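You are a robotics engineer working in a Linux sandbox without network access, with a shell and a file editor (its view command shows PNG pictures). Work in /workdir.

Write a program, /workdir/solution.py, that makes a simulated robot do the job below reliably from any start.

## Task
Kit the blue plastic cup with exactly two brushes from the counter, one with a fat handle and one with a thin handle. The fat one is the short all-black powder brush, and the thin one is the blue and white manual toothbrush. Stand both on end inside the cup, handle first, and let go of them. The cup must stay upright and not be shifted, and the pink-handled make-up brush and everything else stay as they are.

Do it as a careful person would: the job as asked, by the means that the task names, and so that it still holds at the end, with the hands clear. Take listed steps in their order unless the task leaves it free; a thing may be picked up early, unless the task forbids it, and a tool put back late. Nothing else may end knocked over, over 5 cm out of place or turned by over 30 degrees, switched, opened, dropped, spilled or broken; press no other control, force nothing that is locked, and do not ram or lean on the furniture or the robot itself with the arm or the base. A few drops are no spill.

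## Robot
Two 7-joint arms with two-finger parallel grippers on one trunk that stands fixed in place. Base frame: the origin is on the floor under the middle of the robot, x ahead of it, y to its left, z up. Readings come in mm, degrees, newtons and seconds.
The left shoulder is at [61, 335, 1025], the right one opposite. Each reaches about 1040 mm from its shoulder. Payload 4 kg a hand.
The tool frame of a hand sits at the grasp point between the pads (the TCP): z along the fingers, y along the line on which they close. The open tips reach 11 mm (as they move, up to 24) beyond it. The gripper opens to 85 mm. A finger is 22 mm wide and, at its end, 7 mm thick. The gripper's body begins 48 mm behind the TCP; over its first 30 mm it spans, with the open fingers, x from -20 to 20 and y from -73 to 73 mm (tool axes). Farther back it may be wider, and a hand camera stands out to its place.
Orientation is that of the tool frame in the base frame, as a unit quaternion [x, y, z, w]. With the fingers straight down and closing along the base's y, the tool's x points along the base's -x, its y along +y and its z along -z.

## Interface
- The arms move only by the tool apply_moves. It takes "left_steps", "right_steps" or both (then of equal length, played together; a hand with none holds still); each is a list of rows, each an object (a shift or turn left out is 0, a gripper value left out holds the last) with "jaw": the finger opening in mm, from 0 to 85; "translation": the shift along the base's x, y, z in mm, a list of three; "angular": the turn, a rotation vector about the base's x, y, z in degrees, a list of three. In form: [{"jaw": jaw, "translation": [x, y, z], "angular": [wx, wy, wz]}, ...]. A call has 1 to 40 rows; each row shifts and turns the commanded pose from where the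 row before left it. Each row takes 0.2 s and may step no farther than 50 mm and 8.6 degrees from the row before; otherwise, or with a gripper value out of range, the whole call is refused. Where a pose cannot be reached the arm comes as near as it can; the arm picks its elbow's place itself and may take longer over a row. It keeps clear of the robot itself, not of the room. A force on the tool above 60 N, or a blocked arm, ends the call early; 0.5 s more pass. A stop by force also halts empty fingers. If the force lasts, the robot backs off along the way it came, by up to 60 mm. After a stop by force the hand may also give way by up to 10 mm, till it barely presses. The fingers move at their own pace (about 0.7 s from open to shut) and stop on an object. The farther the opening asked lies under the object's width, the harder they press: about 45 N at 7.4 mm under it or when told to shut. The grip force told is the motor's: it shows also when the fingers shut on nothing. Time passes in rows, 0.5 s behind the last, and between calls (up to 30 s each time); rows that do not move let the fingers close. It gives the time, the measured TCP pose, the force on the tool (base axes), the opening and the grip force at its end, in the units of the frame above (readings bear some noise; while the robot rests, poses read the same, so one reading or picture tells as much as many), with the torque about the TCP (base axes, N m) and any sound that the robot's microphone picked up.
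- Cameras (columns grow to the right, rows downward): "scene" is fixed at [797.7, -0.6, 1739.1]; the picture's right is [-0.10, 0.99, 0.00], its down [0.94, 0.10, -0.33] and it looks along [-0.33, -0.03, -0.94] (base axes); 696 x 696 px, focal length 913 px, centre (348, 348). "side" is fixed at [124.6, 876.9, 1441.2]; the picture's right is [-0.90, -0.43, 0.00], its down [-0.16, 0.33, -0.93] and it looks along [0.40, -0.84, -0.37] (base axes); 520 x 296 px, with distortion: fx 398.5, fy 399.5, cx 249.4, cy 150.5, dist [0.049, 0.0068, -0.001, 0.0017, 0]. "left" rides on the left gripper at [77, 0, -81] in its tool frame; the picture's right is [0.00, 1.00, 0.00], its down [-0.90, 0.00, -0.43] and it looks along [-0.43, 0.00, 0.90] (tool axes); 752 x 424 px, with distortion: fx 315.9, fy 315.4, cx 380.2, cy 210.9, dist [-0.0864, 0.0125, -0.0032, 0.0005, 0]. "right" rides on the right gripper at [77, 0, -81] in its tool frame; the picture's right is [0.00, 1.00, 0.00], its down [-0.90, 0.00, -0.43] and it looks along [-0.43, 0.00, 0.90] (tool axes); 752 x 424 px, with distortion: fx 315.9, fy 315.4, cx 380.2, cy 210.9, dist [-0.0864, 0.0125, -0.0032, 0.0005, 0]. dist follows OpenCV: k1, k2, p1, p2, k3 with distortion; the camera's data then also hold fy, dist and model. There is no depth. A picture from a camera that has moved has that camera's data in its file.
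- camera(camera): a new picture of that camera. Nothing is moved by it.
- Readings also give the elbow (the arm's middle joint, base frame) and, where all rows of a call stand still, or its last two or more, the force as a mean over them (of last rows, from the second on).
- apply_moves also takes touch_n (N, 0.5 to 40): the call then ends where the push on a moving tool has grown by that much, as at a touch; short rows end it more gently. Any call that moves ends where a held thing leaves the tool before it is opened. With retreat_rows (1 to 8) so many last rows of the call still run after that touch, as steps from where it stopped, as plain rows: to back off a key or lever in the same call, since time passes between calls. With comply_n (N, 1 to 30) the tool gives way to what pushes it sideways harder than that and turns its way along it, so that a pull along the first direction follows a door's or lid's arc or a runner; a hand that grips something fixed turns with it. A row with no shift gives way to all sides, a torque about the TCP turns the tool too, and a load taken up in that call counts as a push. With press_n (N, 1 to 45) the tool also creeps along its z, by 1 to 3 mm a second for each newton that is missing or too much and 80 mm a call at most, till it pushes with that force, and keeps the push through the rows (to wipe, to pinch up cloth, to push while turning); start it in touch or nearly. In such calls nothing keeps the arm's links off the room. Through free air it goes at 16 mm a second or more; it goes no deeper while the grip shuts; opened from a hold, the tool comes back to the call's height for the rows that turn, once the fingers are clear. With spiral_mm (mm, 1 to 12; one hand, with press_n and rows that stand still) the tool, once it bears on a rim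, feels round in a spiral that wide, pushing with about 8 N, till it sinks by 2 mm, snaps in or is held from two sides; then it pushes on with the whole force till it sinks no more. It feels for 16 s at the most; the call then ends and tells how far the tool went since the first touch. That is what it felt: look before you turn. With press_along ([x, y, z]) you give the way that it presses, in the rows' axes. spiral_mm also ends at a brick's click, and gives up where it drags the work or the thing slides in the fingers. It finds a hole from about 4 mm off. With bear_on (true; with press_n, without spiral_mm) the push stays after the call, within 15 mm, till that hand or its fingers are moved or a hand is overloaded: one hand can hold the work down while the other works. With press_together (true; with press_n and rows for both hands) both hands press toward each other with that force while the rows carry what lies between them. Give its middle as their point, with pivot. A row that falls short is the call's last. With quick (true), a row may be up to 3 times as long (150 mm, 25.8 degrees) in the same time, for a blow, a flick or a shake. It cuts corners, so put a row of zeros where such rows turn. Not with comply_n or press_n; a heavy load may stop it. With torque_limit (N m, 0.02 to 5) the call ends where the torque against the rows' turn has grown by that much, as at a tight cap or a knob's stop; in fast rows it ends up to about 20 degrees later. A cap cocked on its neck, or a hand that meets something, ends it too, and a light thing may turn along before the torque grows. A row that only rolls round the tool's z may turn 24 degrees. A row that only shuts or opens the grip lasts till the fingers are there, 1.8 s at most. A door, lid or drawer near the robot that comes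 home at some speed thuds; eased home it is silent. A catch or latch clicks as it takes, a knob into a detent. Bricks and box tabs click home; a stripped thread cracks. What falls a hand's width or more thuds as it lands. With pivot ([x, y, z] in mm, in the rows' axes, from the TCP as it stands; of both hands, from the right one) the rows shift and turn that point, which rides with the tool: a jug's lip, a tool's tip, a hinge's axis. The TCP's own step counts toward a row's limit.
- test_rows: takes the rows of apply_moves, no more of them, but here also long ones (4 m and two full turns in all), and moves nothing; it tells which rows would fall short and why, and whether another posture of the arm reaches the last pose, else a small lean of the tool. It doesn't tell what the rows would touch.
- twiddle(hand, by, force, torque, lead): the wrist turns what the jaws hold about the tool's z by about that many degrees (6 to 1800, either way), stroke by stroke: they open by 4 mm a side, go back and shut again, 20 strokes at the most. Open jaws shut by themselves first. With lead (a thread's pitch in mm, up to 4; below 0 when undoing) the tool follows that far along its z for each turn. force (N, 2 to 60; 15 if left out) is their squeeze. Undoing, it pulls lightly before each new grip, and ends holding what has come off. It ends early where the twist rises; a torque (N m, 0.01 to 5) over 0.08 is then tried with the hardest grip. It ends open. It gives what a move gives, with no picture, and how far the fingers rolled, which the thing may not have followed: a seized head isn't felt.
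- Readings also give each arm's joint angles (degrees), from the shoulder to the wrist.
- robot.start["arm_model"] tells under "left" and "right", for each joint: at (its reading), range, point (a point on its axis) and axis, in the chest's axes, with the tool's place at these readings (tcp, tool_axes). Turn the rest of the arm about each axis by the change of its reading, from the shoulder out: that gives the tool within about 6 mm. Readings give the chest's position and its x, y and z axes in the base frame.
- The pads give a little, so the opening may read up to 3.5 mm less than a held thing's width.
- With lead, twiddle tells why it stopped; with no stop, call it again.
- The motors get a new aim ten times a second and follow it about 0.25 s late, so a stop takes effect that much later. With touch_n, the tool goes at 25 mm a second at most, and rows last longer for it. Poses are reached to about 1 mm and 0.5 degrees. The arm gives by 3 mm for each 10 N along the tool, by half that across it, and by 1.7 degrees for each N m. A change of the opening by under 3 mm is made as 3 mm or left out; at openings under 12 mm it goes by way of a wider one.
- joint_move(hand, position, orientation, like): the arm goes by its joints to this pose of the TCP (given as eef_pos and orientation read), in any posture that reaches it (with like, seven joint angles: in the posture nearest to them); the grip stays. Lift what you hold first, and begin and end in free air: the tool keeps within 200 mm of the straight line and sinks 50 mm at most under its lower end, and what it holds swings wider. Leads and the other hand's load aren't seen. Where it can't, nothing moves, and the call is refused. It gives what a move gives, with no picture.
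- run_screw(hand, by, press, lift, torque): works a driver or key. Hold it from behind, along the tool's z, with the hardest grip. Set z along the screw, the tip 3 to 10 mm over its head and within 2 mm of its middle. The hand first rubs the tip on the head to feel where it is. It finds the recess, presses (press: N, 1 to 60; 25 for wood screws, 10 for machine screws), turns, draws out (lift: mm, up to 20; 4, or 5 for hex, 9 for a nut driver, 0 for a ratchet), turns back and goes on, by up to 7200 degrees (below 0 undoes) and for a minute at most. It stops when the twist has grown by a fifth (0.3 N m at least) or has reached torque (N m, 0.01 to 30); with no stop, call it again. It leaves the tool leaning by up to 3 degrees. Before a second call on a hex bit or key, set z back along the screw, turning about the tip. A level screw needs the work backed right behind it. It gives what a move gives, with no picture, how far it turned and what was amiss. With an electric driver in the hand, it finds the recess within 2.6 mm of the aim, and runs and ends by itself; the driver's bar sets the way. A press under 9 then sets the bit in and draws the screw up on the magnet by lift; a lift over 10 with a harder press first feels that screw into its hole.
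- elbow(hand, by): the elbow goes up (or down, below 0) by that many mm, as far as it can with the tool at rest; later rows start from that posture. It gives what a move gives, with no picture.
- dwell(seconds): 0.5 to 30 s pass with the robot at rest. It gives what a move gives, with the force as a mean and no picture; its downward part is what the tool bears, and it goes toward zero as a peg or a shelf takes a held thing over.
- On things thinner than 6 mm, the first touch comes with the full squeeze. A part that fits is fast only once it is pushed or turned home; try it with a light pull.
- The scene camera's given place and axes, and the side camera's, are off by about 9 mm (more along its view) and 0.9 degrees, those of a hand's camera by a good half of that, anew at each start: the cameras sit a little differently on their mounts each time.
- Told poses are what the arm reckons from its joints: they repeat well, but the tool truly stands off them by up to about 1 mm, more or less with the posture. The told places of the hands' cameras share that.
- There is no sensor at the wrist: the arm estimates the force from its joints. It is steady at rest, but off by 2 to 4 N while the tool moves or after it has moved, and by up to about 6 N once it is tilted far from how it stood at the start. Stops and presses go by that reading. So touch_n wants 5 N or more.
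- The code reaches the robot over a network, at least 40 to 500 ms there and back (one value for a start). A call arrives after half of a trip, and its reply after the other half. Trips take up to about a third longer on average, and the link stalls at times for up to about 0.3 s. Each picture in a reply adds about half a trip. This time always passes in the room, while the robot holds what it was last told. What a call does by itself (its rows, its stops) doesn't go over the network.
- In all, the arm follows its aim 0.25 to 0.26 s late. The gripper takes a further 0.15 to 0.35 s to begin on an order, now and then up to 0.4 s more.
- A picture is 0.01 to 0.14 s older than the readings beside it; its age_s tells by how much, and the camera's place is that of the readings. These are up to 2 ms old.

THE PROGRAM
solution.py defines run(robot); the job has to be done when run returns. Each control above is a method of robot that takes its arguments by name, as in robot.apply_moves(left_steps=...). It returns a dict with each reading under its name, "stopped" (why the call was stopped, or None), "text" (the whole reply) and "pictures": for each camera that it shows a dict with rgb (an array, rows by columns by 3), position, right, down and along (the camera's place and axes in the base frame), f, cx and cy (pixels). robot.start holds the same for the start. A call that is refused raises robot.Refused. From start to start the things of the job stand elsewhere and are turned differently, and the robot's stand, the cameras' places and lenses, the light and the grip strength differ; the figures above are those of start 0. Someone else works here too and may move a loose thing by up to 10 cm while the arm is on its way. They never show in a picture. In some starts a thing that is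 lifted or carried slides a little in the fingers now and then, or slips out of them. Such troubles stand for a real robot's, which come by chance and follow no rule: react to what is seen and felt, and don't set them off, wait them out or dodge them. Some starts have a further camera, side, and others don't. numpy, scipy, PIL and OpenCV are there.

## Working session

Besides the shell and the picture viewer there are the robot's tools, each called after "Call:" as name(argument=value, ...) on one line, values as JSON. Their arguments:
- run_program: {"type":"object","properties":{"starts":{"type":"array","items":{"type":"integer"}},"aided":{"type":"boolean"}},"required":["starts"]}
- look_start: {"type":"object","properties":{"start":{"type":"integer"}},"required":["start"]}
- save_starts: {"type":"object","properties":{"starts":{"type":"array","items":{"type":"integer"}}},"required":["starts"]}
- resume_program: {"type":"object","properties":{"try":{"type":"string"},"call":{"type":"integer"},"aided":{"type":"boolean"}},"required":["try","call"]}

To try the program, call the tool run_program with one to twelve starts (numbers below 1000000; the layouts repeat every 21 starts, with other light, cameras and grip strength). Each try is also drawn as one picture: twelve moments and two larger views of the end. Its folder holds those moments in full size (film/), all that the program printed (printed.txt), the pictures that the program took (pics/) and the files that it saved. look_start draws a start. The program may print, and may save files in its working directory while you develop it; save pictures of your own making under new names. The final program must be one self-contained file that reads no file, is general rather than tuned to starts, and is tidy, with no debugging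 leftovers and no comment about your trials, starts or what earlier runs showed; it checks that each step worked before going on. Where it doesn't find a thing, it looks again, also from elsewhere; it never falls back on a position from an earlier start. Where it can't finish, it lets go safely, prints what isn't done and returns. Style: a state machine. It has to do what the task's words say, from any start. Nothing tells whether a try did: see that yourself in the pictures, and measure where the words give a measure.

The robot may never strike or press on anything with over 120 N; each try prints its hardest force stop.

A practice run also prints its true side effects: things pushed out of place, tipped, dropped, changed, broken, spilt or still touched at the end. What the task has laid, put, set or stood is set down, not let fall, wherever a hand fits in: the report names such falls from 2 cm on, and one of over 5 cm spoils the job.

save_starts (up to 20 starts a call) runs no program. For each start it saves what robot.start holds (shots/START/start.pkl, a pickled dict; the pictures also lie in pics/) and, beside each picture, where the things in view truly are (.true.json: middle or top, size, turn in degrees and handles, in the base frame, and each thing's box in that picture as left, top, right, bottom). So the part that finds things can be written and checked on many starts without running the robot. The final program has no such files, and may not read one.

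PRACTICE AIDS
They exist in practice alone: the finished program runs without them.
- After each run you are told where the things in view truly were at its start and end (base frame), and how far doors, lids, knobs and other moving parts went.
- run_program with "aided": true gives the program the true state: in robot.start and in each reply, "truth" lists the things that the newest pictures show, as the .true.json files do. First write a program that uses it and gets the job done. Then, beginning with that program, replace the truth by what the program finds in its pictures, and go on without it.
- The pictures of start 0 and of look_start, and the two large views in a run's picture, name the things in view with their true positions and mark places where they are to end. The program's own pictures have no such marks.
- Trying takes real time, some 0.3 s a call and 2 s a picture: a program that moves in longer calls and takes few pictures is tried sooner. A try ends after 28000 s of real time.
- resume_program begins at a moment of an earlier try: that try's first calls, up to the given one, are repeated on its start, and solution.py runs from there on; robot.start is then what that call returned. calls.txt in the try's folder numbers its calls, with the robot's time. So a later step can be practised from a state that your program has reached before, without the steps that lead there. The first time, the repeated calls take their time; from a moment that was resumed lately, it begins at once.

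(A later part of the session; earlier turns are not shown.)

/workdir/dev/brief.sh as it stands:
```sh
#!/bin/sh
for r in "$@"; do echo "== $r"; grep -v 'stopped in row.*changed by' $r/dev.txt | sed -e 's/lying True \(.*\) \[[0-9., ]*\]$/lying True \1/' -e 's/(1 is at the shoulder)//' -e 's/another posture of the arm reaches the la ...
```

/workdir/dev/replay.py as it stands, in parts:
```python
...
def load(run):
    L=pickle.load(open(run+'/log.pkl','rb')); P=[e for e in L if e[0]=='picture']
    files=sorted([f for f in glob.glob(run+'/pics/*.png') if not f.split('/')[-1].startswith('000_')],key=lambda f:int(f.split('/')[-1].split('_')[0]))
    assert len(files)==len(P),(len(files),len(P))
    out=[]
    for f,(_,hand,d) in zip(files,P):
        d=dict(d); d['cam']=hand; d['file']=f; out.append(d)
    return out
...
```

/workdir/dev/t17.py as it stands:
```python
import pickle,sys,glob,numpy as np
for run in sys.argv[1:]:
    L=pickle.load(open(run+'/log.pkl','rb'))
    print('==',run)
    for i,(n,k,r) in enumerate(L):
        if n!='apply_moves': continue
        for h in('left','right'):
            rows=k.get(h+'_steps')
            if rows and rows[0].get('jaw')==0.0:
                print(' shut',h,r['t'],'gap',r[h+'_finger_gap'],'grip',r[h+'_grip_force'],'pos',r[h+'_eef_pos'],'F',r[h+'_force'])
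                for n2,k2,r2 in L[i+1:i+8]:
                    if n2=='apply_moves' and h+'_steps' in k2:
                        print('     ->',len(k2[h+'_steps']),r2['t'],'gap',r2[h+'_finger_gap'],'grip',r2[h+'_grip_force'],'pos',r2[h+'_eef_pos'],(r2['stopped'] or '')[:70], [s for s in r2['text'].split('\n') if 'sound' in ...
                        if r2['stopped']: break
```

Call:
run_program(starts=[121,122,124,125,126,128,136,139,144,142,143,145], aided=true)

```text
start 121: the program ran to its end; ended at 225 s after 116 calls; force stops 0; side effects: none; picture: runs/014_start121/film.png
truly, at the start (base frame, mm): toothbrush middle [747.0, 93.0, 866.0], turned -11.0 degrees; beaker top [861.0, -135.0, 864.0], turned -93.0 degrees; powder brush middle [714.0, -120.0, 872.0], turned -91.0 degrees
truly, at the end (base frame, mm): toothbrush middle [845.0, -143.0, 943.0], turned -52.0 degrees; beaker top [861.0, -135.0, 864.0], turned -93.0 degrees; powder brush middle [873.0, -135.0, 927.0], turned 96.0 degrees
truly, parts that move: top vanity drawer slides from 0 (shut) to 575 (open) mm: 0 at the start, 0 to 0 on the way, 0 at the end; dryer switch slides from 0 (shut) to 16 (open) mm: -0 at the start, -0 to -0 on the way, -0 at the end; toothbrush button slides from 0 (shut) to 2 (open) mm: -0 at the start, -0 to -0 on the way, -0 at the end
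The powder brush stands in the cup.
The toothbrush stands in the cup.

start 122: the program ran to its end; ended at 912 s after 502 calls; force stops 0; side effects: none; picture: runs/014_start122/film.png
truly, at the start (base frame, mm): toothbrush middle [697.0, 143.0, 866.0], turned -11.0 degrees; beaker top [808.0, -144.0, 864.0], turned -99.0 degrees; powder brush middle [664.0, -70.0, 872.0], turned -91.0 degrees; makeup brush middle [675.0, 22.0, 876.0], turned 0.0 degrees
truly, at the end (base frame, mm): toothbrush middle [629.0, 228.0, 867.0], turned -178.0 degrees; beaker top [808.0, -144.0, 864.0], turned -99.0 degrees; powder brush middle [814.0, -141.0, 926.0], turned 115.0 degrees
truly, parts that move: top vanity drawer slides from 0 (shut) to 575 (open) mm: 0 at the start, 0 to 0 on the way, 0 at the end; dryer switch slides from 0 (shut) to 16 (open) mm: -0 at the start, -0 to -0 on the way, -0 at the end; toothbrush button slides from 0 (shut) to 2 (open) mm: -0 at the start, -0 to -0 on the way, -0 at the end
Setback in CARRY: stopped in row 6 (left hand): the held thing left the tool; the commanded pose is now the measured one
Setback in TAKE: stopped in row 6 (left hand): the held thing left the tool; the commanded pose is now the measured one
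Setback in CARRY: stopped in row 5 (left hand): the held thing left the tool; the commanded pose is now the measured one
Setback in LAY_DOWN: stopped in row 5 (left hand): the held thing left the tool; the commanded pose is now the measured one
The powder brush stands in the cup.
Not done with the toothbrush: too many tries in APPROACH.

start 124: the program ran to its end; ended at 231 s after 115 calls; force stops 0; side effects: none; picture: runs/014_start124/film.png
truly, at the start (base frame, mm): toothbrush middle [747.0, 93.0, 866.0], turned -11.0 degrees; beaker top [852.0, -211.0, 864.0], turned 2.0 degrees; powder brush middle [714.0, -120.0, 872.0], turned -91.0 degrees
truly, at the end (base frame, mm): toothbrush middle [841.0, -226.0, 942.0], turned -65.0 degrees; beaker top [852.0, -211.0, 864.0], turned 2.0 degrees; powder brush middle [862.0, -209.0, 926.0], turned 113.0 degrees
truly, parts that move: top vanity drawer slides from 0 (shut) to 575 (open) mm: 0 at the start, 0 to 0 on the way, 0 at the end; second vanity drawer slides from 0 (shut) to 575 (open) mm: 0 at the start, 0 to 0 on the way, 0 at the end; toothbrush button slides from 0 (shut) to 2 (open) mm: -0 at the start, -0 to -0 on the way, -0 at the end; dryer switch slides from 0 (shut) to 16 (open) mm: -0 at the start, -0 to -0 on the way, -0 at the end; third vanity drawer slides from 0 (shut) to 575 (open) mm: 0 at the start, 0 to 0 on the way, 0 at the end
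The powder brush stands in the cup.
The toothbrush stands in the cup.

start 125: the program ran to its end; ended at 237 s after 127 calls; force stops 0; side effects: none; picture: runs/014_start125/film.png
truly, at the start (base frame, mm): toothbrush middle [747.0, 93.0, 866.0], turned -11.0 degrees; beaker top [852.0, 87.0, 864.0], turned 5.0 degrees; powder brush middle [714.0, -120.0, 872.0], turned -91.0 degrees
truly, at the end (base frame, mm): toothbrush middle [846.0, 71.0, 942.0], turned -9.0 degrees; beaker top [852.0, 87.0, 864.0], turned 5.0 degrees; powder brush middle [862.0, 77.0, 927.0], turned 48.0 degrees
truly, parts that move: top vanity drawer slides from 0 (shut) to 575 (open) mm: 0 at the start, 0 to 0 on the way, 0 at the end; second vanity drawer slides from 0 (shut) to 575 (open) mm: 0 at the start, 0 to 0 on the way, 0 at the end; dryer switch slides from 0 (shut) to 16 (open) mm: -0 at the start, -0 to -0 on the way, -0 at the end
Setback in CARRY: stopped in row 9 (left hand): the held thing left the tool; the commanded pose is now the measured one
The powder brush stands in the cup.
The toothbrush stands in the cup.

start 126: the program ran to its end; ended at 249 s after 125 calls; force stops 0; side effects: none; picture: runs/014_start126/film.png
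truly, at the start (base frame, mm): toothbrush middle [697.0, 43.0, 866.0], turned -11.0 degrees; beaker top [762.0, -9.0, 864.0], turned 93.0 degrees; powder brush middle [664.0, -170.0, 872.0], turned -91.0 degrees; plastic cup middle [762.0, -9.0, 910.0], turned 93.0 degrees; makeup brush middle [675.0, -78.0, 876.0], turned 0.0 degrees
truly, at the end (base frame, mm): toothbrush middle [750.0, -26.0, 943.0], turned 40.0 degrees; beaker top [762.0, -9.0, 864.0], turned 93.0 degrees; powder brush middle [769.0, -6.0, 926.0], turned 131.0 degrees
truly, parts that move: top vanity drawer slides from 0 (shut) to 575 (open) mm: 0 at the start, 0 to 0 on the way, 0 at the end; second vanity drawer slides from 0 (shut) to 575 (open) mm: 0 at the start, 0 to 0 on the way, 0 at the end; dryer switch slides from 0 (shut) to 16 (open) mm: -0 at the start, -0 to -0 on the way, -0 at the end
The powder brush stands in the cup.
The toothbrush stands in the cup.

start 128: the program ran to its end; ended at 548 s after 304 calls; force stops 0; side effects: none; picture: runs/014_start128/film.png
truly, at the start (base frame, mm): toothbrush middle [747.0, 93.0, 866.0], turned -11.0 degrees; beaker top [758.0, 250.0, 864.0], turned 151.0 degrees; powder brush middle [714.0, -120.0, 872.0], turned -91.0 degrees; plastic cup middle [758.0, 250.0, 910.0], turned 151.0 degrees
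truly, at the end (base frame, mm): toothbrush middle [814.0, 123.0, 866.0], turned -9.0 degrees; beaker top [758.0, 250.0, 864.0], turned 151.0 degrees; powder brush middle [764.0, 245.0, 926.0], turned 56.0 degrees
truly, parts that move: top vanity drawer slides from 0 (shut) to 575 (open) mm: 0 at the start, 0 to 0 on the way, 0 at the end; second vanity drawer slides from 0 (shut) to 575 (open) mm: 0 at the start, 0 to 0 on the way, 0 at the end; dryer switch slides from 0 (shut) to 16 (open) mm: -0 at the start, -0 to -0 on the way, -0 at the end; third vanity drawer slides from 0 (shut) to 575 (open) mm: 0 at the start, 0 to 0 on the way, 0 at the end
The powder brush stands in the cup.
Not done with the toothbrush: too many tries in APPROACH.

start 136: the program ran to its end; ended at 184 s after 96 calls; force stops 0; side effects: none; picture: runs/014_start136/film.png
truly, at the start (base frame, mm): toothbrush middle [697.0, 93.0, 866.0], turned -11.0 degrees; beaker top [812.0, -114.0, 864.0], turned -177.0 degrees; powder brush middle [664.0, -120.0, 872.0], turned -91.0 degrees; makeup brush middle [675.0, -28.0, 876.0], turned 0.0 degrees
truly, at the end (base frame, mm): toothbrush middle [744.0, 91.0, 866.0], turned 1.0 degrees; beaker top [812.0, -114.0, 864.0], turned -177.0 degrees; powder brush middle [820.0, -109.0, 926.0], turned 116.0 degrees
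truly, parts that move: top vanity drawer slides from 0 (shut) to 575 (open) mm: 0 at the start, 0 to 0 on the way, 0 at the end; second vanity drawer slides from 0 (shut) to 575 (open) mm: 0 at the start, 0 to 0 on the way, 0 at the end; dryer switch slides from 0 (shut) to 16 (open) mm: -0 at the start, -0 to -0 on the way, -0 at the end; toothbrush button slides from 0 (shut) to 2 (open) mm: -0 at the start, -0 to -0 on the way, -0 at the end
Setback in CARRY: stopped in row 4 (left hand): the held thing left the tool; the commanded pose is now the measured one
The powder brush stands in the cup.
Not done with the toothbrush: no hand can get at it.

start 139: the program ran to its end; ended at 306 s after 145 calls; force stops 0; side effects: none; picture: runs/014_start139/film.png
truly, at the start (base frame, mm): toothbrush middle [697.0, 93.0, 866.0], turned -11.0 degrees; beaker top [774.0, -205.0, 864.0], turned -81.0 degrees; powder brush middle [664.0, -120.0, 872.0], turned -91.0 degrees; makeup brush middle [675.0, -28.0, 876.0], turned 0.0 degrees; plastic cup middle [774.0, -205.0, 910.0], turned -81.0 degrees
truly, at the end (base frame, mm): toothbrush middle [792.0, -189.0, 940.0], turned -62.0 degrees; beaker top [774.0, -205.0, 864.0], turned -81.0 degrees; powder brush middle [779.0, -209.0, 925.0], turned 112.0 degrees
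truly, parts that move: top vanity drawer slides from 0 (shut) to 575 (open) mm: 0 at the start, 0 to 0 on the way, 0 at the end; second vanity drawer slides from 0 (shut) to 575 (open) mm: 0 at the start, 0 to 0 on the way, 0 at the end; toothbrush button slides from 0 (shut) to 2 (open) mm: -0 at the start, -0 to -0 on the way, -0 at the end; dryer switch slides from 0 (shut) to 16 (open) mm: -0 at the start, -0 to -0 on the way, -0 at the end
Setback in CARRY: stopped in row 4 (left hand): the held thing left the tool; the commanded pose is now the measured one
The powder brush stands in the cup.
The toothbrush stands in the cup.

start 144: the program ran to its end; ended at 309 s after 144 calls; force stops 0; side effects: none; picture: runs/014_start144/film.png
truly, at the start (base frame, mm): toothbrush middle [747.0, 93.0, 866.0], turned -11.0 degrees; beaker top [808.0, 151.0, 864.0], turned -96.0 degrees; powder brush middle [714.0, -120.0, 872.0], turned -91.0 degrees
truly, at the end (base frame, mm): toothbrush middle [817.0, 130.0, 942.0], turned 126.0 degrees; beaker top [808.0, 151.0, 864.0], turned -96.0 degrees; powder brush middle [817.0, 151.0, 926.0], turned 50.0 degrees
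truly, parts that move: top vanity drawer slides from 0 (shut) to 575 (open) mm: 0 at the start, 0 to 0 on the way, 0 at the end; second vanity drawer slides from 0 (shut) to 575 (open) mm: 0 at the start, 0 to 0 on the way, 0 at the end; dryer switch slides from 0 (shut) to 16 (open) mm: -0 at the start, -0 to -0 on the way, -0 at the end
Setback in TAKE: stopped in row 6 (left hand): the held thing left the tool; the commanded pose is now the measured one
The powder brush stands in the cup.
The toothbrush stands in the cup.

start 142: the program ran to its end; ended at 196 s after 100 calls; force stops 0; side effects: none; picture: runs/014_start142/film.png
truly, at the start (base frame, mm): toothbrush middle [747.0, 93.0, 866.0], turned -11.0 degrees; beaker top [861.0, -135.0, 864.0], turned -93.0 degrees; powder brush middle [714.0, -120.0, 872.0], turned -91.0 degrees; makeup brush middle [725.0, -28.0, 876.0], turned 0.0 degrees; plastic cup middle [861.0, -135.0, 910.0], turned -93.0 degrees
truly, at the end (base frame, mm): toothbrush middle [871.0, -154.0, 939.0], turned -109.0 degrees; beaker top [861.0, -135.0, 864.0], turned -93.0 degrees; powder brush middle [874.0, -131.0, 927.0], turned 90.0 degrees
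truly, parts that move: top vanity drawer slides from 0 (shut) to 575 (open) mm: 0 at the start, 0 to 0 on the way, 0 at the end; dryer switch slides from 0 (shut) to 16 (open) mm: -0 at the start, -0 to -0 on the way, -0 at the end; toothbrush button slides from 0 (shut) to 2 (open) mm: -0 at the start, -0 to -0 on the way, -0 at the end
The powder brush stands in the cup.
The toothbrush stands in the cup.

start 143: the program ran to its end; ended at 258 s after 120 calls; force stops 0; side effects: none; picture: runs/014_start143/film.png
truly, at the start (base frame, mm): toothbrush middle [697.0, 143.0, 866.0], turned -11.0 degrees; beaker top [808.0, -144.0, 864.0], turned -99.0 degrees; powder brush middle [664.0, -70.0, 872.0], turned -91.0 degrees; makeup brush middle [675.0, 22.0, 876.0], turned 0.0 degrees
truly, at the end (base frame, mm): toothbrush middle [810.0, -163.0, 940.0], turned -97.0 degrees; beaker top [808.0, -144.0, 864.0], turned -99.0 degrees; powder brush middle [820.0, -136.0, 927.0], turned 114.0 degrees
truly, parts that move: top vanity drawer slides from 0 (shut) to 575 (open) mm: 0 at the start, 0 to 0 on the way, 0 at the end; second vanity drawer slides from 0 (shut) to 575 (open) mm: 0 at the start, 0 to 0 on the way, 0 at the end; dryer switch slides from 0 (shut) to 16 (open) mm: -0 at the start, -0 to -0 on the way, -0 at the end; toothbrush button slides from 0 (shut) to 2 (open) mm: -0 at the start, -0 to -0 on the way, -0 at the end
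The powder brush stands in the cup.
The toothbrush stands in the cup.

start 145: the program ran to its end; ended at 200 s after 105 calls; force stops 0; side effects: none; picture: runs/014_start145/film.png
truly, at the start (base frame, mm): toothbrush middle [747.0, 93.0, 866.0], turned -11.0 degrees; beaker top [852.0, -211.0, 864.0], turned 2.0 degrees; powder brush middle [714.0, -120.0, 872.0], turned -91.0 degrees
truly, at the end (base frame, mm): toothbrush middle [832.0, -203.0, 941.0], turned -29.0 degrees; beaker top [852.0, -211.0, 864.0], turned 2.0 degrees; powder brush middle [859.0, -206.0, 926.0], turned 106.0 degrees
truly, parts that move: top vanity drawer slides from 0 (shut) to 575 (open) mm: 0 at the start, 0 to 0 on the way, 0 at the end; dryer switch slides from 0 (shut) to 16 (open) mm: -0 at the start, -0 to -0 on the way, -0 at the end; toothbrush button slides from 0 (shut) to 2 (open) mm: -0 at the start, -0 to -0 on the way, -0 at the end
The powder brush stands in the cup.
The toothbrush stands in the cup.
```

```bash
cd /workdir && dev/brief.sh runs/014_start136 | tail -22; dev/brief.sh runs/014_start128 | sed -n '18,75p'
```

```text
 cup None [ 813. -113. 859.4] share 0.15 n 13 
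 lying True [700.7 92.9 865.9] 90.2 err [ 3.7 -0.1 -0.1] tilt 90.0 true 89
TAKE toothbrush t=121.6 pic#20
 touch_down 859.8339064194992 [-0.2 0.6 7.2] counter 859.4
 lies_at True [-0.2 -0.7 -0. ] 0.72 n163 s118
 gap 6.1 tcp [701.1 137.5 941.6] F [0.2, -0.8, 3.0] off 
CARRY toothbrush t=133.8 pic#21
 stopped: stopped in row 4 (left hand): the held thing left the tool; the commanded pose is now the measured one t 136.7
 way 4.4 az 35 [-8.9 -2.1 3. 12.3 1.4 14.4] q [-9.7, 52.9, -25.5, 44.0, -21.6, 81.7, 86.4]
RECOVER toothbrush t=136.7 pic#21
SURVEY toothbrush t=137.8 pic#21
 lying True [739.2 92.3 866. ] 80.0 err [-4.8 1.3 0. ] tilt 90.0 true 89
PLAN toothbrush t=146.3 pic#23
 ('left', False, 128, 48, 20) room 60.2
APPROACH toothbrush t=162.7 pic#23
 lying True [740.1 92.6 866. ] 79.8 err [-3.9 1.6 0. ] tilt 90.0 true 89
 cup None [ 812.4 -112.8 859.5] 
 lying True [739.3 83.7 866. ] 80.3 err [-4.7 -7.3 0. ] tilt 90.0 true 89
PLAN toothbrush t=172.5 pic#25
SURVEY toothbrush t=172.5 pic#25
FINISH toothbrush t=172.5 pic#25
real 364 cpu 56
 way 5.0 az -25 [-10.7 -2.6 9.1 14.7 1.8 11.9] q [-29.9, 49.9, -70.8, 66.8, 48.8, 54.5, 173.6]
LOWER powder brush t=65.0 pic#11
 held 0.4 [ 0.1 0.1 -0.1 0. -0.3 -0.2 0.2 0.1] 0.93 n77 s71 / [ 0.2 0.8 -0.2 0. -0.8 -0.1 0.7 0.1] 0.94 n80 s75 err [ 1. -0.2 4.4] tilt 10.4 true 11
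 gap 18.1 tcp [754.3 251.4 960.4] F [-2.3, 0.1, 0.6] off [-0.9 -0.1 0.8]
RELEASE powder brush t=71.6 pic#13
VERIFY powder brush t=76.9 pic#13
 standing powder brush True [-9.4 2.4 17.3 -9.6 1.8 4.8] 0.63 n79 s50 / [-5.5 0.6 17.5 -9.7 1. 2.9] 0.65 n79 s52 err [ 2.5 -0.6 2.2] tilt 17.3 true 19
SURVEY powder brush t=89.4 pic#16
 lying True [751.3 91.9 867.8] 90.1 err [ 4.3 -1.1 1.8] tilt 90.0 true 89
PLAN toothbrush t=96.4 pic#18
 ('left', False, 128, 76, 10) room 9.6
APPROACH toothbrush t=110.0 pic#18
 lying True [751.9 90.8 867.8] 90.4 err [ 4.9 -2.2 1.8] tilt 90.0 true 89
 cup None [759.7 249. 861.4] share 0.16 n 6 
 lying True [751.3 89.9 867.8] 89.8 err [ 4.3 -3.1 1.8] tilt 90.0 true 89
TAKE toothbrush t=120.0 pic#20
 touch_down 860.0880652556971 [-0.1 0.5 5.2] counter 861.3
 lies_at False [0. 0. 0.] 0.00 n0 s0
 gap 31.6 tcp [750.4 125.9 893.8] F [-0.4, 0.9, -1.1] off 
APPROACH toothbrush t=127.0 pic#21
 lying True [819. 121.5 867.8] 92.1 err [ 5. -1.5 1.8] tilt 90.0 true 89
PLAN toothbrush t=131.4 pic#22
 ('left', False, 50, 56, 20) room 22.0
APPROACH toothbrush t=131.4 pic#22
 cup None [759.5 248.8 861.4] share 0.82 n 28 
 lying True [819.2 121.7 867.8] 92.2 err [ 5.2 -1.3 1.8] tilt 90.0 true 89
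 cup None [759.5 248.8 861.4] 
 lying False [0.9, 0.33]
SURVEY toothbrush t=147.2 pic#24
 lying True [818.8 122.4 867.8] 91.9 err [ 4.8 -0.6 1.8] tilt 90.0 true 89
PLAN toothbrush t=156.5 pic#26
 ('left', False, 50, 56, 20) room 22.5
APPROACH toothbrush t=166.7 pic#26
 lying True [819.3 121.6 867.8] 92.4 err [ 5.3 -1.4 1.8] tilt 90.0 true 89
 cup None [760. 248.5 861.3] 
 lying False [0.9, 0.39, 0.48, 0.84]
SURVEY toothbrush t=176.2 pic#28
 lying True [818.8 122.1 867.8] 91.9 err [ 4.8 -0.9 1.8] tilt 90.0 true 89
PLAN toothbrush t=186.1 pic#30
 ('left', False, 50, 56, 20) room 22.7
APPROACH toothbrush t=196.2 pic#30
 cup None [759.4 250.1 861.4] share 0.86 n 30 
 lying True [819. 121.7 867.8] 92.2 err [ 5. -1.3 1.8] tilt 90.0 true 89
 cup None [759.4 250.1 861.4] 
 lying False [0.85, 0.38]
SURVEY toothbrush t=205.7 pic#32
 lying True [818.9 122.3 867.8] 91.9 err [ 4.9 -0.7 1.8] tilt 90.0 true 89
PLAN toothbrush t=215.1 pic#34
 ('left', False, 50, 56, 20) room 22.7
APPROACH toothbrush t=224.7 pic#34
 lying True [819.3 121.6 867.8] 92.3 err [ 5.3 -1.4 1.8] tilt 90.0 true 89
 cup None [760.2 248.6 861.3] 
 lying False [0.88, 0.33, 0.44, 0.81]
SURVEY toothbrush t=234.4 pic#36
 lying True [818.7 122.3 867.8] 91.9 err [ 4.7 -0.7 1.8] tilt 90.0 true 89
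PLAN toothbrush t=244.3 pic#38
 ('left', False, 50, 56, 20) room 22.4
APPROACH toothbrush t=253.9 pic#38
```

```bash
cd /workdir && dev/brief.sh runs/014_start122 | grep -v test_rows | sed -n '18,200p' | cut -c1-170; python3 dev/t17.py runs/014_start122 runs/014_start125 runs/014_start136 runs/014_start139 runs/014_start144 | cut -c1-150
```

```text
LOWER powder brush t=72.0 pic#11
 held 0.3 [ 0.2 0. -0.1 0. 0. 0. -0. 0. ] 0.96 n72 s69 / [ 0. -0.2 0. 1.5 0.5 -0.1 0.7 -0.1] 1.00 n75 s75 err [0.9 1.2 4.3] tilt 7.0 true 7
 gap 18.1 tcp [ 805.2 -146.3 953.3] F [-0.1, -0.6, 2.3] off [ 0.8 -0.1 0.9]
RELEASE powder brush t=79.7 pic#13
VERIFY powder brush t=85.1 pic#13
 standing powder brush True [-4.2 -7.5 17.1 10.4 0.9 0.9] 0.65 n78 s51 / [-11.2 -13.1 17.7 10.8 1.8 -2.5] 0.54 n67 s36 err [2.9 1. 0.4] tilt 16.3 true 20
SURVEY powder brush t=98.5 pic#16
 lying True [699.6 142.1 866.9] 90.2 err [ 2.6 -0.9 0.9] tilt 90.0 true 89
PLAN toothbrush t=107.1 pic#18
 ('left', False, 128, 48, 0) room 82.7
APPROACH toothbrush t=123.5 pic#18
 lying True [700. 142. 866.9] 90.2 err [ 3. -1. 0.9] tilt 90.0 true 89
 cup None [ 809.1 -144.8 860.4] 
 lying True [700.3 142.4 866.9] 90.2 err [ 3.3 -0.6 0.9] tilt 90.0 true 89
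TAKE toothbrush t=134.9 pic#20
 touch_down 871.234119541081 [-0.3 -0.4 17.4] counter 860.4
 gap 27.6 tcp [699.9 186.9 904.3] F [-1.5, 2.4, -1.9] off 
APPROACH toothbrush t=142.1 pic#20
 lying True [679.4 193.7 866.9] 89.4 err [ 3.4 -1.3 0.9] tilt 90.0 true 89
PLAN toothbrush t=146.8 pic#21
 ('left', False, 128, 48, 0) room 117.4
APPROACH toothbrush t=146.8 pic#21
 cup None [ 809. -144.8 860.4] share 0.20 n 17 
 lying True [679.3 194.1 866.9] 88.9 err [ 3.3 -0.9 0.9] tilt 90.0 true 89
 cup None [ 809. -144.8 860.4] 
 lying True [679.7 194.6 866.9] 89.1 err [ 3.7 -0.4 0.9] tilt 90.0 true 89
TAKE toothbrush t=166.3 pic#23
 touch_down 859.8523031625627 [0.3 0.5 5.9] counter 860.4
 lies_at True [0.2 0. 0.1] 0.72 n171 s123
 gap 6.0 tcp [679.9 238.6 941. ] F [-0.3, 3.2, -0.2] off 
CARRY toothbrush t=179.3 pic#24
 stopped: stopped in row 6 (left hand): the held thing left the tool; the commanded pose is now the measured one t 182.9
 way 4.5 az 32 [-8.9 -2.1 3. 12.3 1.4 14.4] q [-18.3, 51.2, -25.3, 40.1, -22.0, 93.0, 91.6]
RECOVER toothbrush t=182.9 pic#24
SURVEY toothbrush t=184.1 pic#24
 lying True [688.5 243.2 866.4] -92.2 err [-1.5 10.2 -1.6] tilt 90.0 true 88
PLAN toothbrush t=193.2 pic#26
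 ('left', False, 128, 56, 0) room 68.1
APPROACH toothbrush t=210.8 pic#26
 cup None [ 808. -144.2 860.2] 
 lying True [689.6 234.2 866.4] 86.9 err [-0.4 1.2 -1.6] tilt 90.0 true 88
PLAN toothbrush t=215.7 pic#27
 ('left', False, 128, 48, 0) room 61.1
APPROACH toothbrush t=215.7 pic#27
 cup None [ 808. -144.2 860.2] share 0.22 n 18 
 lying True [690.2 235.8 866.4] 86.7 err [ 0.2 2.8 -1.6] tilt 90.0 true 88
 cup None [ 808. -144.2 860.2] 
 lying True [690.6 234.2 866.4] 86.9 err [ 0.6 1.2 -1.6] tilt 90.0 true 88
TAKE toothbrush t=238.8 pic#29
 touch_down 859.9380337145908 [-0.1 -0.3 6.5] counter 859.9
 lies_at True [ 0.1 -0.2 0.2] 0.57 n138 s79
 stopped: stopped in row 6 (left hand): the held thing left the tool; the commanded pose is now the measured one t 252.2
 gap 0.0 tcp [692.8 279.4 942.2] F [-0.5, 2.9, -0.4] off 
RECOVER toothbrush t=252.2 pic#30
SURVEY toothbrush t=253.4 pic#30
 lying True [692.6 252.7 866.4] -93.5 err [-0.4 9.7 -1.6] tilt 90.0 true 88
PLAN toothbrush t=263.4 pic#32
 ('left', False, 128, 56, 0) room 75.8
APPROACH toothbrush t=280.2 pic#32
 cup None [ 808.4 -144. 860.2] 
 lying True [691.5 245.5 866.4] 87.3 err [-1.5 2.5 -1.6] tilt 90.0 true 88
PLAN toothbrush t=284.9 pic#33
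 ('left', False, 128, 48, 0) room 54.2
APPROACH toothbrush t=284.9 pic#33
 cup None [ 808.4 -144. 860.2] share 0.16 n 15 
 lying True [691.9 245.3 866.4] 87.4 err [-1.1 2.3 -1.6] tilt 90.0 true 88
 cup None [ 808.4 -144. 860.2] share 0.12 n 14 
 lying True [692.1 243.9 866.4] 87.5 err [-0.9 0.9 -1.6] tilt 90.0 true 88
TAKE toothbrush t=307.5 pic#35
 touch_down 859.8472078172638 [0.4 0.1 6.3] counter 859.9
 lies_at True [ 0. -0.1 -0.2] 0.64 n154 s99
 gap 6.0 tcp [694.1 289. 941.3] F [-2.2, 4.3, -0.3] off 
CARRY toothbrush t=320.4 pic#36
 stopped: stopped in row 5 (left hand): the held thing left the tool; the commanded pose is now the measured one t 323.9
 way 4.5 az 32 [-8.9 -2.1 3. 12.3 1.4 14.4] q [-13.5, 56.8, 3.9, 29.0, -44.2, 105.4, 100.9]
RECOVER toothbrush t=323.9 pic#36
SURVEY toothbrush t=325.1 pic#36
 lying True [659.3 233.7 866.4] -88.7 err [ -1.7 -11.3 0.4] tilt 90.0 true 89
PLAN toothbrush t=334.7 pic#38
 ('right', False, 128, 48, 0) room 47.0
APPROACH toothbrush t=354.0 pic#38
 cup None [ 808.4 -144.1 860.1] 
 lying True [657.1 243.6 866.4] 97.1 err [-3.9 -1.4 0.4] tilt 90.0 true 89
PLAN toothbrush t=358.5 pic#39
 ('left', False, 128, 48, 0) room 43.3
APPROACH toothbrush t=372.5 pic#39
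 cup None [ 808.4 -144.1 860.1] share 0.18 n 16 
 lying True [658.3 244.4 866.4] 96.9 err [-2.7 -0.6 0.4] tilt 90.0 true 89
 cup None [ 808.4 -144.1 860.1] 
 lying True [658.1 244.6 866.4] 97.1 err [-2.9 -0.4 0.4] tilt 90.0 true 89
TAKE toothbrush t=383.3 pic#41
 touch_down 859.6454356458956 [-0.2 -0.2 6.4] counter 859.9
 lies_at True [ 0. -0.2 0.6] 0.76 n181 s138
 gap 6.0 tcp [652.9 288.9 941.4] F [-2.1, 1.9, 0.3] off 
CARRY toothbrush t=396.2 pic#42
 way 4.5 az 32 [-8.9 -2.1 3. 12.3 1.4 14.4] q [133.5, -65.1, 108.4, 70.8, 19.5, 67.4, 75.8]
LAY_DOWN toothbrush t=396.2 pic#42
 touch_down 860.3757931611636 [-0.1 -0. 7.3] counter 859.9
SURVEY toothbrush t=415.8 pic#42
 lying True [656.1 228.5 866.4] 91.4 err [-3.9 -0.5 0.4] tilt 90.0 true 89
PLAN toothbrush t=425.5 pic#44
 ('left', False, 128, 48, 0) room 49.2
APPROACH toothbrush t=439.9 pic#44
 cup None [ 808.3 -144.2 860.2] share 0.17 n 16 
 lying True [656.9 229. 866.4] 91.2 err [-3.1 -0. 0.4] tilt 90.0 true 89
 cup None [ 808.3 -144.2 860.2] 
 lying True [657.2 228.7 866.4] 91.4 err [-2.8 -0.3 0.4] tilt 90.0 true 89
TAKE toothbrush t=450.8 pic#46
 touch_down 859.5598556900841 [0.2 0.2 6.2] counter 859.9
 lies_at True [-0.2 -0. 0.6] 0.79 n188 s149
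 gap 6.0 tcp [656.5 273.6 941.3] F [-1.0, 2.5, -0.5] off 
CARRY toothbrush t=463.7 pic#47
 way 4.5 az 32 [-8.9 -2.1 3. 12.3 1.4 14.4] q [136.6, -70.8, 100.0, 65.5, 28.5, 74.9, 74.0]
LAY_DOWN toothbrush t=463.7 pic#47
 touch_down 860.667420456613 [-0.3 -0. 8.1] counter 859.9
SURVEY toothbrush t=483.2 pic#47
 lying True [654.6 227.5 866.4] 90.1 err [-4.4 -0.5 0.4] tilt 90.0 true 89
PLAN toothbrush t=493.0 pic#49
 ('left', False, 128, 48, 0) room 47.7
APPROACH toothbrush t=506.9 pic#49
 cup None [ 808.3 -144.1 860.1] share 0.21 n 13 
 lying True [655.3 227.8 866.3] 89.8 err [-3.7 -0.2 0.3] tilt 90.0 true 89
 cup None [ 808.3 -144.1 860.1] 
 lying True [655.8 227.9 866.3] 90.0 err [-3.2 -0.1 0.3] tilt 90.0 true 89
TAKE toothbrush t=517.8 pic#51
 touch_down 859.5954543377997 [-0.1 0.3 6.6] counter 859.9
 lies_at True [-0. -0.1 0.6] 0.74 n176 s130
 gap 6.0 tcp [656.1 272.1 940.9] F [0.1, 1.4, -1.6] off 
CARRY toothbrush t=531.4 pic#52
 way 4.5 az 32 [-8.9 -2.1 3. 12.3 1.4 14.4] q [137.4, -73.5, 95.1, 63.9, 33.6, 78.4, 72.5]
LAY_DOWN toothbrush t=531.4 pic#52
 touch_down 860.3086744059619 [0. 0.6 7.7] counter 859.8
SURVEY toothbrush t=551.1 pic#52
 lying True [656.3 227.2 866.4] 91.2 err [-3.7 -1.8 0.4] tilt 90.0 true 89
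PLAN toothbrush t=560.7 pic#54
 ('left', False, 128, 48, 0) room 46.1
APPROACH toothbrush t=575.1 pic#54
 cup None [ 808.4 -144.4 860.1] share 0.17 n 16 
 lying True [657. 228. 866.4] 91.0 err [-3. -1. 0.4] tilt 90.0 true 89
 cup None [ 808.4 -144.4 860.1] 
 lying True [657.1 228.5 866.3] 91.1 err [-2.9 -0.5 0.3] tilt 90.0 true 89
TAKE toothbrush t=586.1 pic#56
 touch_down 859.7042045164757 [-0. -0.3 6.3] counter 859.8
 lies_at True [ 0.2 -0.4 0.6] 0.73 n173 s126
 gap 6.0 tcp [655.6 273.5 941.5] F [-1.0, 3.0, -0.7] off 
CARRY toothbrush t=599.1 pic#57
 way 4.5 az 32 [-8.9 -2.1 3. 12.3 1.4 14.4] q [136.9, -74.3, 93.2, 64.7, 35.5, 78.3, 70.3]
LAY_DOWN toothbrush t=599.1 pic#57
 touch_down 860.5937144181073 [ 0.3 -0.1 7.4] counter 859.8
SURVEY toothbrush t=619.0 pic#57
 lying True [655.6 226.6 866.4] 91.0 err [-4.4 -1.4 0.4] tilt 90.0 true 89
PLAN toothbrush t=628.9 pic#59
 ('left', False, 128, 48, 0) room 49.6
APPROACH toothbrush t=642.8 pic#59
 cup None [ 808.1 -144.1 860.2] share 0.21 n 13 
 lying True [656.6 227.1 866.3] 90.5 err [-3.4 -0.9 0.3] tilt 90.0 true 89
 cup None [ 808.1 -144.1 860.2] 
 lying True [656.7 227.5 866.3] 90.6 err [-3.3 -0.5 0.3] tilt 90.0 true 89
TAKE toothbrush t=654.0 pic#61
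 touch_down 859.7836779096089 [0.1 0.1 6.5] counter 859.8
 lies_at True [ 0.1 -0.2 0.5] 0.74 n176 s130
 gap 6.0 tcp [656.1 272.2 940.9] F [0.4, 3.0, -0.6] off 
CARRY toothbrush t=667.9 pic#62
 way 4.5 az 32 [-8.9 -2.1 3. 12.3 1.4 14.4] q [136.9, -74.5, 93.2, 64.6, 35.3, 78.2, 71.1]
LAY_DOWN toothbrush t=667.9 pic#62
 stopped: stopped in row 5 (left hand): the held thing left the tool; the commanded pose is now the measured one t 676.1
RECOVER toothbrush t=676.1 pic#62
SURVEY toothbrush t=677.3 pic#62
 lying True [636. 231. 866.3] 87.4 err [ 2. -7. -0.7] tilt 90.0 true 89
PLAN toothbrush t=686.7 pic#64
 ('left', False, 128, 48, 0) room 58.7
APPROACH toothbrush t=700.6 pic#64
 cup None [ 808.5 -144.1 860.1] share 0.26 n 12 
 lying True [636.8 237. 866.3] 87.4 err [ 2.8 -1. -0.7] tilt 90.0 true 89
 cup None [ 808.5 -144.1 860.1] 
 lying True [637.6 237.8 866.4] 87.4 err [ 3.6 -0.2 -0.6] tilt 90.0 true 89
TAKE toothbrush t=711.2 pic#66
 touch_down 859.7378303028851 [0. 0.7 6.4] counter 859.8
 lies_at True [-0. 0. 0.9] 0.78 n185 s144
 gap 6.0 tcp [639.9 282.1 941.3] F [0.0, 2.6, -1.4] off 
CARRY toothbrush t=725.1 pic#67
 way 4.5 az 32 [-8.9 -2.1 3. 12.3 1.4 14.4] q [135.9, -76.4, 89.3, 64.8, 38.0, 82.5, 71.7]
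LAY_DOWN toothbrush t=725.1 pic#67
== runs/014_start122
 shut right 54.9 gap 20.0 grip 22.9 pos [639.9, -70.2, 885.4] F [-0.1, -1.4, 0.4]
     -> 6 56.8 gap 20.0 grip 22.2 pos [640.1, -70.3, 940.5]  []
     -> 28 64.4 gap 20.0 grip 22.6 pos [804.0, -140.2, 1063.1]  []
 shut left 177.3 gap 6.0 grip 21.1 pos [680.4, 239.0, 886.2] F [-1.1, 3.1, 1.7]
     -> 6 179.3 gap 6.0 grip 21.4 pos [679.9, 238.6, 941.0]  []
     -> 37 182.9 gap 0.0 grip 18.6 pos [680.2, 239.5, 1068.7] stopped in row 6 (left hand): the held thing left the tool; the comman ['heard: thud']
 shut left 250.4 gap 6.0 grip 21.0 pos [693.2, 278.6, 886.2] F [-0.7, 2.1, 1.4]
     -> 6 252.2 gap 0.0 grip 18.6 pos [692.8, 279.4, 942.2] stopped in row 6 (left hand): the held thing left the tool; the comman []
 shut left 318.4 gap 6.0 grip 21.1 pos [694.6, 288.6, 886.4] F [-1.6, 3.0, 1.8]
     -> 6 320.4 gap 6.0 grip 21.4 pos [694.1, 289.0, 941.3]  []
     -> 37 323.9 gap 0.0 grip 18.5 pos [694.6, 288.6, 1048.0] stopped in row 5 (left hand): the held thing left the tool; the comman ['heard: thud']
 shut left 394.2 gap 6.0 grip 21.2 pos [652.5, 289.1, 886.5] F [-2.5, 1.2, -0.1]
     -> 6 396.2 gap 6.0 grip 21.8 pos [652.9, 288.9, 941.4]  []
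 shut left 461.7 gap 6.0 grip 21.2 pos [656.1, 273.4, 886.2] F [-2.9, 3.4, 2.6]
     -> 6 463.7 gap 6.0 grip 22.1 pos [656.5, 273.6, 941.3]  []
 shut left 529.4 gap 6.0 grip 21.6 pos [656.1, 272.7, 886.3] F [-0.4, 3.1, -0.3]
     -> 6 531.4 gap 6.0 grip 21.4 pos [656.1, 272.1, 940.9]  []
 shut left 597.2 gap 6.0 grip 21.3 pos [656.5, 274.0, 886.1] F [-2.5, 1.5, 0.7]
     -> 6 599.1 gap 6.0 grip 21.4 pos [655.6, 273.5, 941.5]  []
 shut left 665.9 gap 6.0 grip 21.5 pos [656.5, 272.4, 886.4] F [-0.1, 2.2, 0.8]
     -> 6 667.9 gap 6.0 grip 21.9 pos [656.1, 272.2, 940.9]  []
 shut left 723.1 gap 6.0 grip 21.2 pos [639.9, 282.5, 886.1] F [-3.3, 2.6, 2.1]
     -> 6 725.1 gap 6.0 grip 21.4 pos [639.9, 282.1, 941.3]  []
 shut left 790.9 gap 6.0 grip 21.8 pos [632.7, 273.1, 886.3] F [-0.6, 3.4, 1.3]
     -> 6 792.9 gap 6.0 grip 21.1 pos [632.8, 273.1, 941.5]  []
 shut left 859.5 gap 6.0 grip 21.8 pos [632.3, 273.8, 886.3] F [-0.2, 2.9, 0.2]
     -> 6 861.5 gap 6.0 grip 21.0 pos [632.1, 273.1, 941.3]  []
== runs/014_start125
 shut left 51.2 gap 19.9 grip 28.8 pos [690.5, -120.0, 884.3] F [1.8, 1.6, 1.4]
     -> 6 53.0 gap 18.0 grip 28.7 pos [690.6, -119.7, 939.7]  []
     -> 28 60.1 gap 18.0 grip 28.5 pos [844.2, 91.6, 1062.5]  []
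 shut left 127.5 gap 6.0 grip 27.8 pos [750.3, 138.2, 886.1] F [-1.3, 3.2, 1.6]
     -> 6 129.3 gap 6.0 grip 27.2 pos [750.3, 137.4, 941.0]  []
     -> 39 133.3 gap 0.0 grip 23.7 pos [693.9, 137.2, 1141.0] stopped in row 9 (left hand): the held thing left the tool; the comman ['heard: thud']
 shut left 174.1 gap 6.0 grip 27.0 pos [724.9, 152.2, 886.1] F [-1.8, 2.4, 1.4]
     -> 6 175.8 gap 6.0 grip 27.3 pos [725.2, 152.5, 941.0]  []
     -> 39 185.9 gap 6.0 grip 27.5 pos [819.8, 74.0, 1143.1]  []
== runs/014_start136
 shut right 48.0 gap 19.5 grip 43.0 pos [640.7, -119.6, 884.5] F [1.2, -0.9, 0.3]
     -> 6 49.8 gap 19.5 grip 42.3 pos [640.8, -119.1, 940.5]  []
     -> 28 56.7 gap 17.9 grip 43.2 pos [808.3, -111.7, 1061.4]  []
 shut left 132.0 gap 6.1 grip 41.0 pos [700.4, 137.6, 885.8] F [1.5, 0.2, 4.1]
     -> 6 133.8 gap 6.1 grip 40.6 pos [701.1, 137.5, 941.6]  []
     -> 37 136.7 gap 0.0 grip 34.6 pos [700.1, 137.5, 1031.4] stopped in row 4 (left hand): the held thing left the tool; the comman []
== runs/014_start139
 shut right 53.3 gap 19.2 grip 22.4 pos [641.8, -120.2, 885.2] F [-0.3, 0.2, -1.3]
     -> 6 55.5 gap 19.2 grip 23.2 pos [642.0, -120.3, 940.5]  []
     -> 34 63.8 gap 18.4 grip 23.3 pos [768.9, -204.1, 1063.2]  []
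 shut left 179.1 gap 6.0 grip 21.8 pos [709.7, 215.6, 887.3] F [0.0, -1.5, 1.1]
     -> 6 181.0 gap 6.0 grip 21.2 pos [710.3, 215.0, 942.6]  []
     -> 36 184.3 gap 0.0 grip 18.3 pos [709.1, 215.1, 1036.1] stopped in row 4 (left hand): the held thing left the tool; the comman ['heard: thud']
 shut left 235.6 gap 6.0 grip 21.7 pos [752.0, 248.4, 888.2] F [0.1, -2.9, 2.1]
     -> 6 237.5 gap 6.0 grip 20.7 pos [751.7, 248.8, 943.2]  []
     -> 36 247.1 gap 6.0 grip 21.6 pos [745.9, -178.7, 1139.6]  []
== runs/014_start144
 shut left 55.7 gap 18.4 grip 31.9 pos [691.7, -118.8, 885.7] F [1.5, 1.2, 0.0]
     -> 6 57.7 gap 18.4 grip 31.8 pos [691.0, -118.4, 939.7]  []
     -> 28 65.2 gap 17.9 grip 31.7 pos [809.9, 155.2, 1061.7]  []
 shut left 173.3 gap 6.0 grip 30.3 pos [669.0, 169.5, 886.4] F [-1.6, 1.1, -0.3]
     -> 6 175.2 gap 0.0 grip 26.0 pos [668.8, 169.2, 941.5] stopped in row 6 (left hand): the held thing left the tool; the comman []
 shut left 232.0 gap 6.0 grip 30.0 pos [670.1, 175.4, 886.3] F [0.3, 1.7, 0.0]
     -> 6 234.0 gap 6.0 grip 30.7 pos [670.1, 176.1, 941.5]  []
     -> 40 244.7 gap 6.0 grip 30.4 pos [756.6, 163.4, 1132.1]  []
     -> 2 245.9 gap 6.0 grip 30.0 pos [756.7, 163.5, 1132.3]  []
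```

```bash
cd /workdir && cat > dev/t22.py <<'EOF'
import pickle,sys,glob,numpy as np
np.set_printoptions(precision=0,suppress=True,linewidth=200)
for name,P in(('lookout',(680,170,1090)),('park',(440,420,1220))):
  for h,s in(('left',1),('right',-1)):
    rows=[]
    for run in sys.argv[1:]:
        L=pickle.load(open(run+'/log.pkl','rb')); was=False
        for n,k,r in L:
            if n not in('apply_moves','joint_move'): continue
            at=np.linalg.norm(np.array(r[h+'_eef_pos'])-np.array(P)*(1,s,1))<4
            if at and not was: rows.append((tuple(int(round(x/10)*10) for x in r[h+'_joint angles']),run[-3:]))
            was=at
    print(name,h,len(rows))
    d={}
    for q,r in rows: d.setdefault(q,[]).append(r)
    for q in sorted(d): print('   ',q,len(d[q]),' '.join(sorted(set(d[q])))[:60])
EOF
python3 dev/t22.py runs/012_* runs/014_* runs/011_*
```

```text
lookout left 102
    (-150, -20, -150, 90, -30, 40, 30) 1 108
    (-30, 40, -80, 90, 70, 60, -50) 2 112
    (-20, 30, -50, 90, 40, 40, -30) 1 106
    (-10, 20, -30, 90, 20, 30, -20) 2 106 128
    (0, 20, -30, 90, 20, 30, -20) 5 128
    (0, 20, -30, 90, 20, 30, -10) 3 128
    (0, 20, -20, 90, 10, 30, -10) 3 117 121 rt2
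    (0, 20, -20, 90, 20, 30, -10) 6 128
    (0, 20, -10, 90, 10, 30, -10) 5 109 120 128 143 t10
    (10, 20, -10, 90, 10, 30, -10) 1 121
    (10, 20, -10, 90, 10, 30, 0) 1 121
    (10, 20, 0, 90, 0, 30, 0) 12 112 113 125 126 136 139 145 rt2 t18
    (20, 20, 0, 90, 0, 30, 0) 9 110 122 124 125 126 143 rt0 t10
    (20, 20, 10, 90, -10, 30, 0) 2 114 136
    (20, 20, 10, 90, -10, 30, 10) 14 108 110 119 122 124 136 139 142 145 rt0 t34
    (20, 20, 10, 90, 0, 30, 0) 1 t10
    (30, 20, 20, 90, -20, 30, 10) 3 116 144
    (30, 20, 20, 90, -20, 30, 20) 1 111
    (30, 20, 20, 90, -10, 30, 10) 2 111 142
    (30, 20, 30, 90, -20, 30, 20) 2 122 t13
    (40, 20, 30, 90, -30, 40, 20) 1 t13
    (40, 20, 30, 90, -20, 30, 20) 1 t34
    (40, 20, 40, 90, -30, 40, 20) 2 122 t34
    (40, 20, 40, 90, -30, 40, 30) 2 117
    (50, 20, 50, 90, -40, 40, 30) 2 117 120
    (50, 30, 60, 90, -40, 40, 30) 1 109
    (60, 30, 70, 90, -60, 50, 40) 2 119
    (60, 30, 70, 90, -50, 50, 40) 2 113 144
    (60, 40, 90, 90, -70, 60, 50) 1 114
    (150, -60, 70, 90, -90, -80, 120) 1 116
    (150, -60, 70, 90, -90, -80, 130) 1 116
    (150, -60, 80, 90, -90, -80, 130) 1 116
    (150, -50, 90, 90, -100, -70, 130) 1 116
    (150, -30, 120, 90, 40, 40, -30) 1 122
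    (150, -30, 120, 90, 50, 40, -30) 2 122
    (160, -30, 130, 90, 40, 40, -30) 3 122
    (160, -20, 140, 90, 30, 40, -20) 1 122
    (170, -20, 140, 90, 20, 30, -20) 1 122
lookout right 102
    (-30, 30, -70, 90, 60, 50, -40) 2 143
    (-30, 60, -100, 90, 90, 80, -50) 1 t10
    (-20, 30, -50, 90, 40, 40, -30) 1 t13
    (-20, 70, -120, 90, 110, 100, -50) 1 t10
    (-10, 20, -40, 90, 30, 40, -20) 3 114 139 142
    (-10, 20, -30, 90, 20, 30, -20) 7 110 111 121 t10 t34
    (-10, 20, -30, 90, 20, 40, -20) 1 139
    (-10, 20, -30, 90, 30, 30, -20) 1 121
    (-10, 20, -30, 90, 30, 40, -20) 2 110 142
    (-10, 30, -40, 90, 30, 40, -20) 1 rt0
    (0, 20, -30, 90, 20, 30, -10) 1 143
    (0, 20, -20, 90, 10, 30, -10) 1 139
    (0, 20, -20, 90, 20, 30, -10) 3 116 rt0 t34
    (0, 20, -10, 90, 10, 30, -10) 1 124
    (10, 20, -10, 90, 0, 30, 0) 1 rt2
    (10, 20, -10, 90, 10, 30, -10) 3 110 t13 t34
    (10, 20, -10, 90, 10, 30, 0) 2 112 114
    (10, 20, 0, 90, 0, 30, 0) 5 112 113 117 119
    (20, 20, 0, 90, 0, 30, 0) 3 117 122
    (20, 20, 10, 90, -10, 30, 10) 11 108 112 116 122 144 rt2
    (20, 20, 20, 90, -10, 30, 10) 2 116 126
    (30, 20, 20, 90, -20, 30, 10) 13 117 119 120 122 125 136 144 t18
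    (30, 20, 20, 90, -20, 30, 20) 4 106 109 126 t18
    (30, 20, 20, 90, -10, 30, 10) 1 122
    (30, 20, 30, 90, -20, 30, 20) 7 106 122 128 144 t18
    (30, 20, 30, 90, -20, 40, 20) 1 136
    (40, 20, 30, 90, -30, 40, 20) 1 136
    (40, 20, 30, 90, -20, 40, 20) 1 128
    (40, 20, 40, 90, -30, 40, 20) 2 128
    (40, 20, 40, 90, -30, 40, 30) 1 128
    (50, 20, 50, 90, -40, 40, 30) 5 128
    (50, 30, 50, 90, -40, 40, 30) 6 108 128
    (50, 30, 60, 90, -40, 40, 30) 1 128
    (60, 30, 70, 90, 130, -50, -140) 1 124
    (150, -40, 100, 90, 70, 50, -40) 1 145
    (150, -30, 120, 90, 50, 40, -40) 1 120
    (160, -30, 120, 90, 40, 40, -30) 2 109 113
    (160, -20, 140, 90, 30, 40, -20) 1 145
park left 75
    (-120, 30, -130, 100, 20, 60, 0) 1 106
    (-90, -20, -40, 100, -50, 80, 70) 1 108
    (-90, 50, -140, 100, 50, 80, -20) 1 112
    (-60, -10, -20, 100, -40, 70, 60) 1 rt2
    (-40, -10, -10, 100, -30, 70, 50) 1 128
    (-40, -10, 0, 100, -30, 70, 50) 3 125 136 t18
    (-30, -10, 0, 100, -30, 70, 50) 1 117
    (-20, -10, 10, 100, -30, 60, 50) 7 109 120 121 143 145 t10
    (-10, -10, 20, 100, -20, 60, 40) 5 113 121 136 145 t18
    (0, -20, 20, 100, -20, 60, 40) 3 122 126 rt0
    (0, -20, 30, 100, -20, 60, 40) 7 110 114 119 136 145 rt0
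    (0, -10, 20, 100, -20, 60, 40) 6 110 124 126 139 143 t10
    (10, -20, 30, 100, -10, 60, 30) 5 108 122 124 139 142
    (10, -20, 30, 100, -10, 60, 40) 3 110 124 139
    (20, -20, 30, 100, -10, 60, 30) 8 111 126 142 143 t10 t34
    (20, -20, 40, 100, -10, 60, 30) 4 116 117 144 rt0
    (30, -20, 40, 100, 0, 60, 20) 7 120 144 t13 t34
    (40, -30, 40, 100, 10, 60, 10) 1 111
    (40, -20, 40, 100, 0, 60, 20) 1 122
    (50, -30, 40, 100, 10, 60, 10) 2 109 119
    (50, -30, 40, 100, 20, 60, 0) 1 t13
    (50, -30, 50, 100, 20, 60, 10) 1 t34
    (60, -30, 50, 100, 30, 70, -10) 1 122
    (80, 20, 150, 100, -50, 80, 70) 1 113
    (100, -60, 30, 100, -120, -100, 140) 1 116
    (100, -50, 30, 100, -120, -100, 140) 1 116
    (110, 20, 160, 100, -40, 80, 60) 1 114
park right 118
    (-110, 40, -130, 100, 40, 70, -10) 1 143
    (-100, 40, -130, 100, -140, -70, 160) 3 139 142 rt0
    (-100, 40, -130, 100, -130, -80, 160) 1 111
    (-100, 40, -130, 100, -130, -70, 160) 1 t13
    (-100, 40, -130, 100, 40, 70, -10) 1 143
    (-80, 60, -150, 100, 60, 100, -40) 3 t10
    (-70, -10, -20, 100, -40, 70, 60) 3 112 114 t13
    (-60, -10, -20, 100, -40, 70, 60) 2 114 rt0
    (-50, -10, -10, 100, -30, 70, 50) 7 110 111 121 139 142
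    (-40, -10, -10, 100, -30, 70, 50) 1 139
    (-30, -10, 0, 100, -30, 70, 50) 1 114
    (-30, -10, 10, 100, -30, 60, 50) 1 143
    (-20, -10, 10, 100, -30, 60, 50) 1 t34
    (-20, -10, 10, 100, -20, 60, 40) 1 112
    (-10, -10, 20, 100, -20, 60, 40) 6 112 117 119 rt2
    (0, -20, 20, 100, -20, 60, 40) 2 117 144
    (0, -20, 30, 100, -20, 60, 40) 2 144 rt2
    (0, -10, 20, 100, -20, 60, 40) 3 117 119
    (10, -20, 30, 100, -20, 60, 40) 3 122 144 rt2
    (10, -20, 30, 100, -10, 60, 30) 7 112 116 122
    (10, -20, 30, 100, -10, 60, 40) 3 116 122 rt2
    (20, -20, 30, 100, -10, 60, 30) 6 116 117 122 125
    (20, -20, 40, 100, -10, 60, 30) 12 106 122 125 144 t18
    (20, -20, 40, 100, 0, 60, 30) 1 106
    (30, -20, 40, 100, 0, 60, 20) 8 108 109 126 128 136
    (30, -20, 40, 100, 0, 60, 30) 6 106 122 t18
    (40, -30, 40, 100, 10, 60, 10) 1 128
    (40, -20, 40, 100, 0, 60, 20) 1 128
    (40, -20, 40, 100, 10, 60, 20) 3 110 121 128
    (50, -30, 40, 100, 10, 60, 10) 5 128 t34
    (50, -30, 40, 100, 20, 60, 10) 8 108 128
    (50, -30, 50, 100, 10, 60, 10) 1 128
    (60, -40, 40, 100, 30, 70, -10) 1 124
    (60, -30, 50, 100, 20, 60, 0) 3 109 113
    (60, -30, 50, 100, 30, 60, 0) 2 109 113
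    (70, -40, 40, 100, 30, 70, -10) 1 120
    (70, -40, 40, 100, 40, 70, -10) 2 120
    (80, -50, 40, 100, 50, 80, -20) 1 145
    (90, -50, 40, 100, -120, -90, 150) 1 126
    (90, -50, 40, 100, 60, 90, -30) 1 145
    (100, 20, 150, 100, 140, -80, -110) 1 124
```

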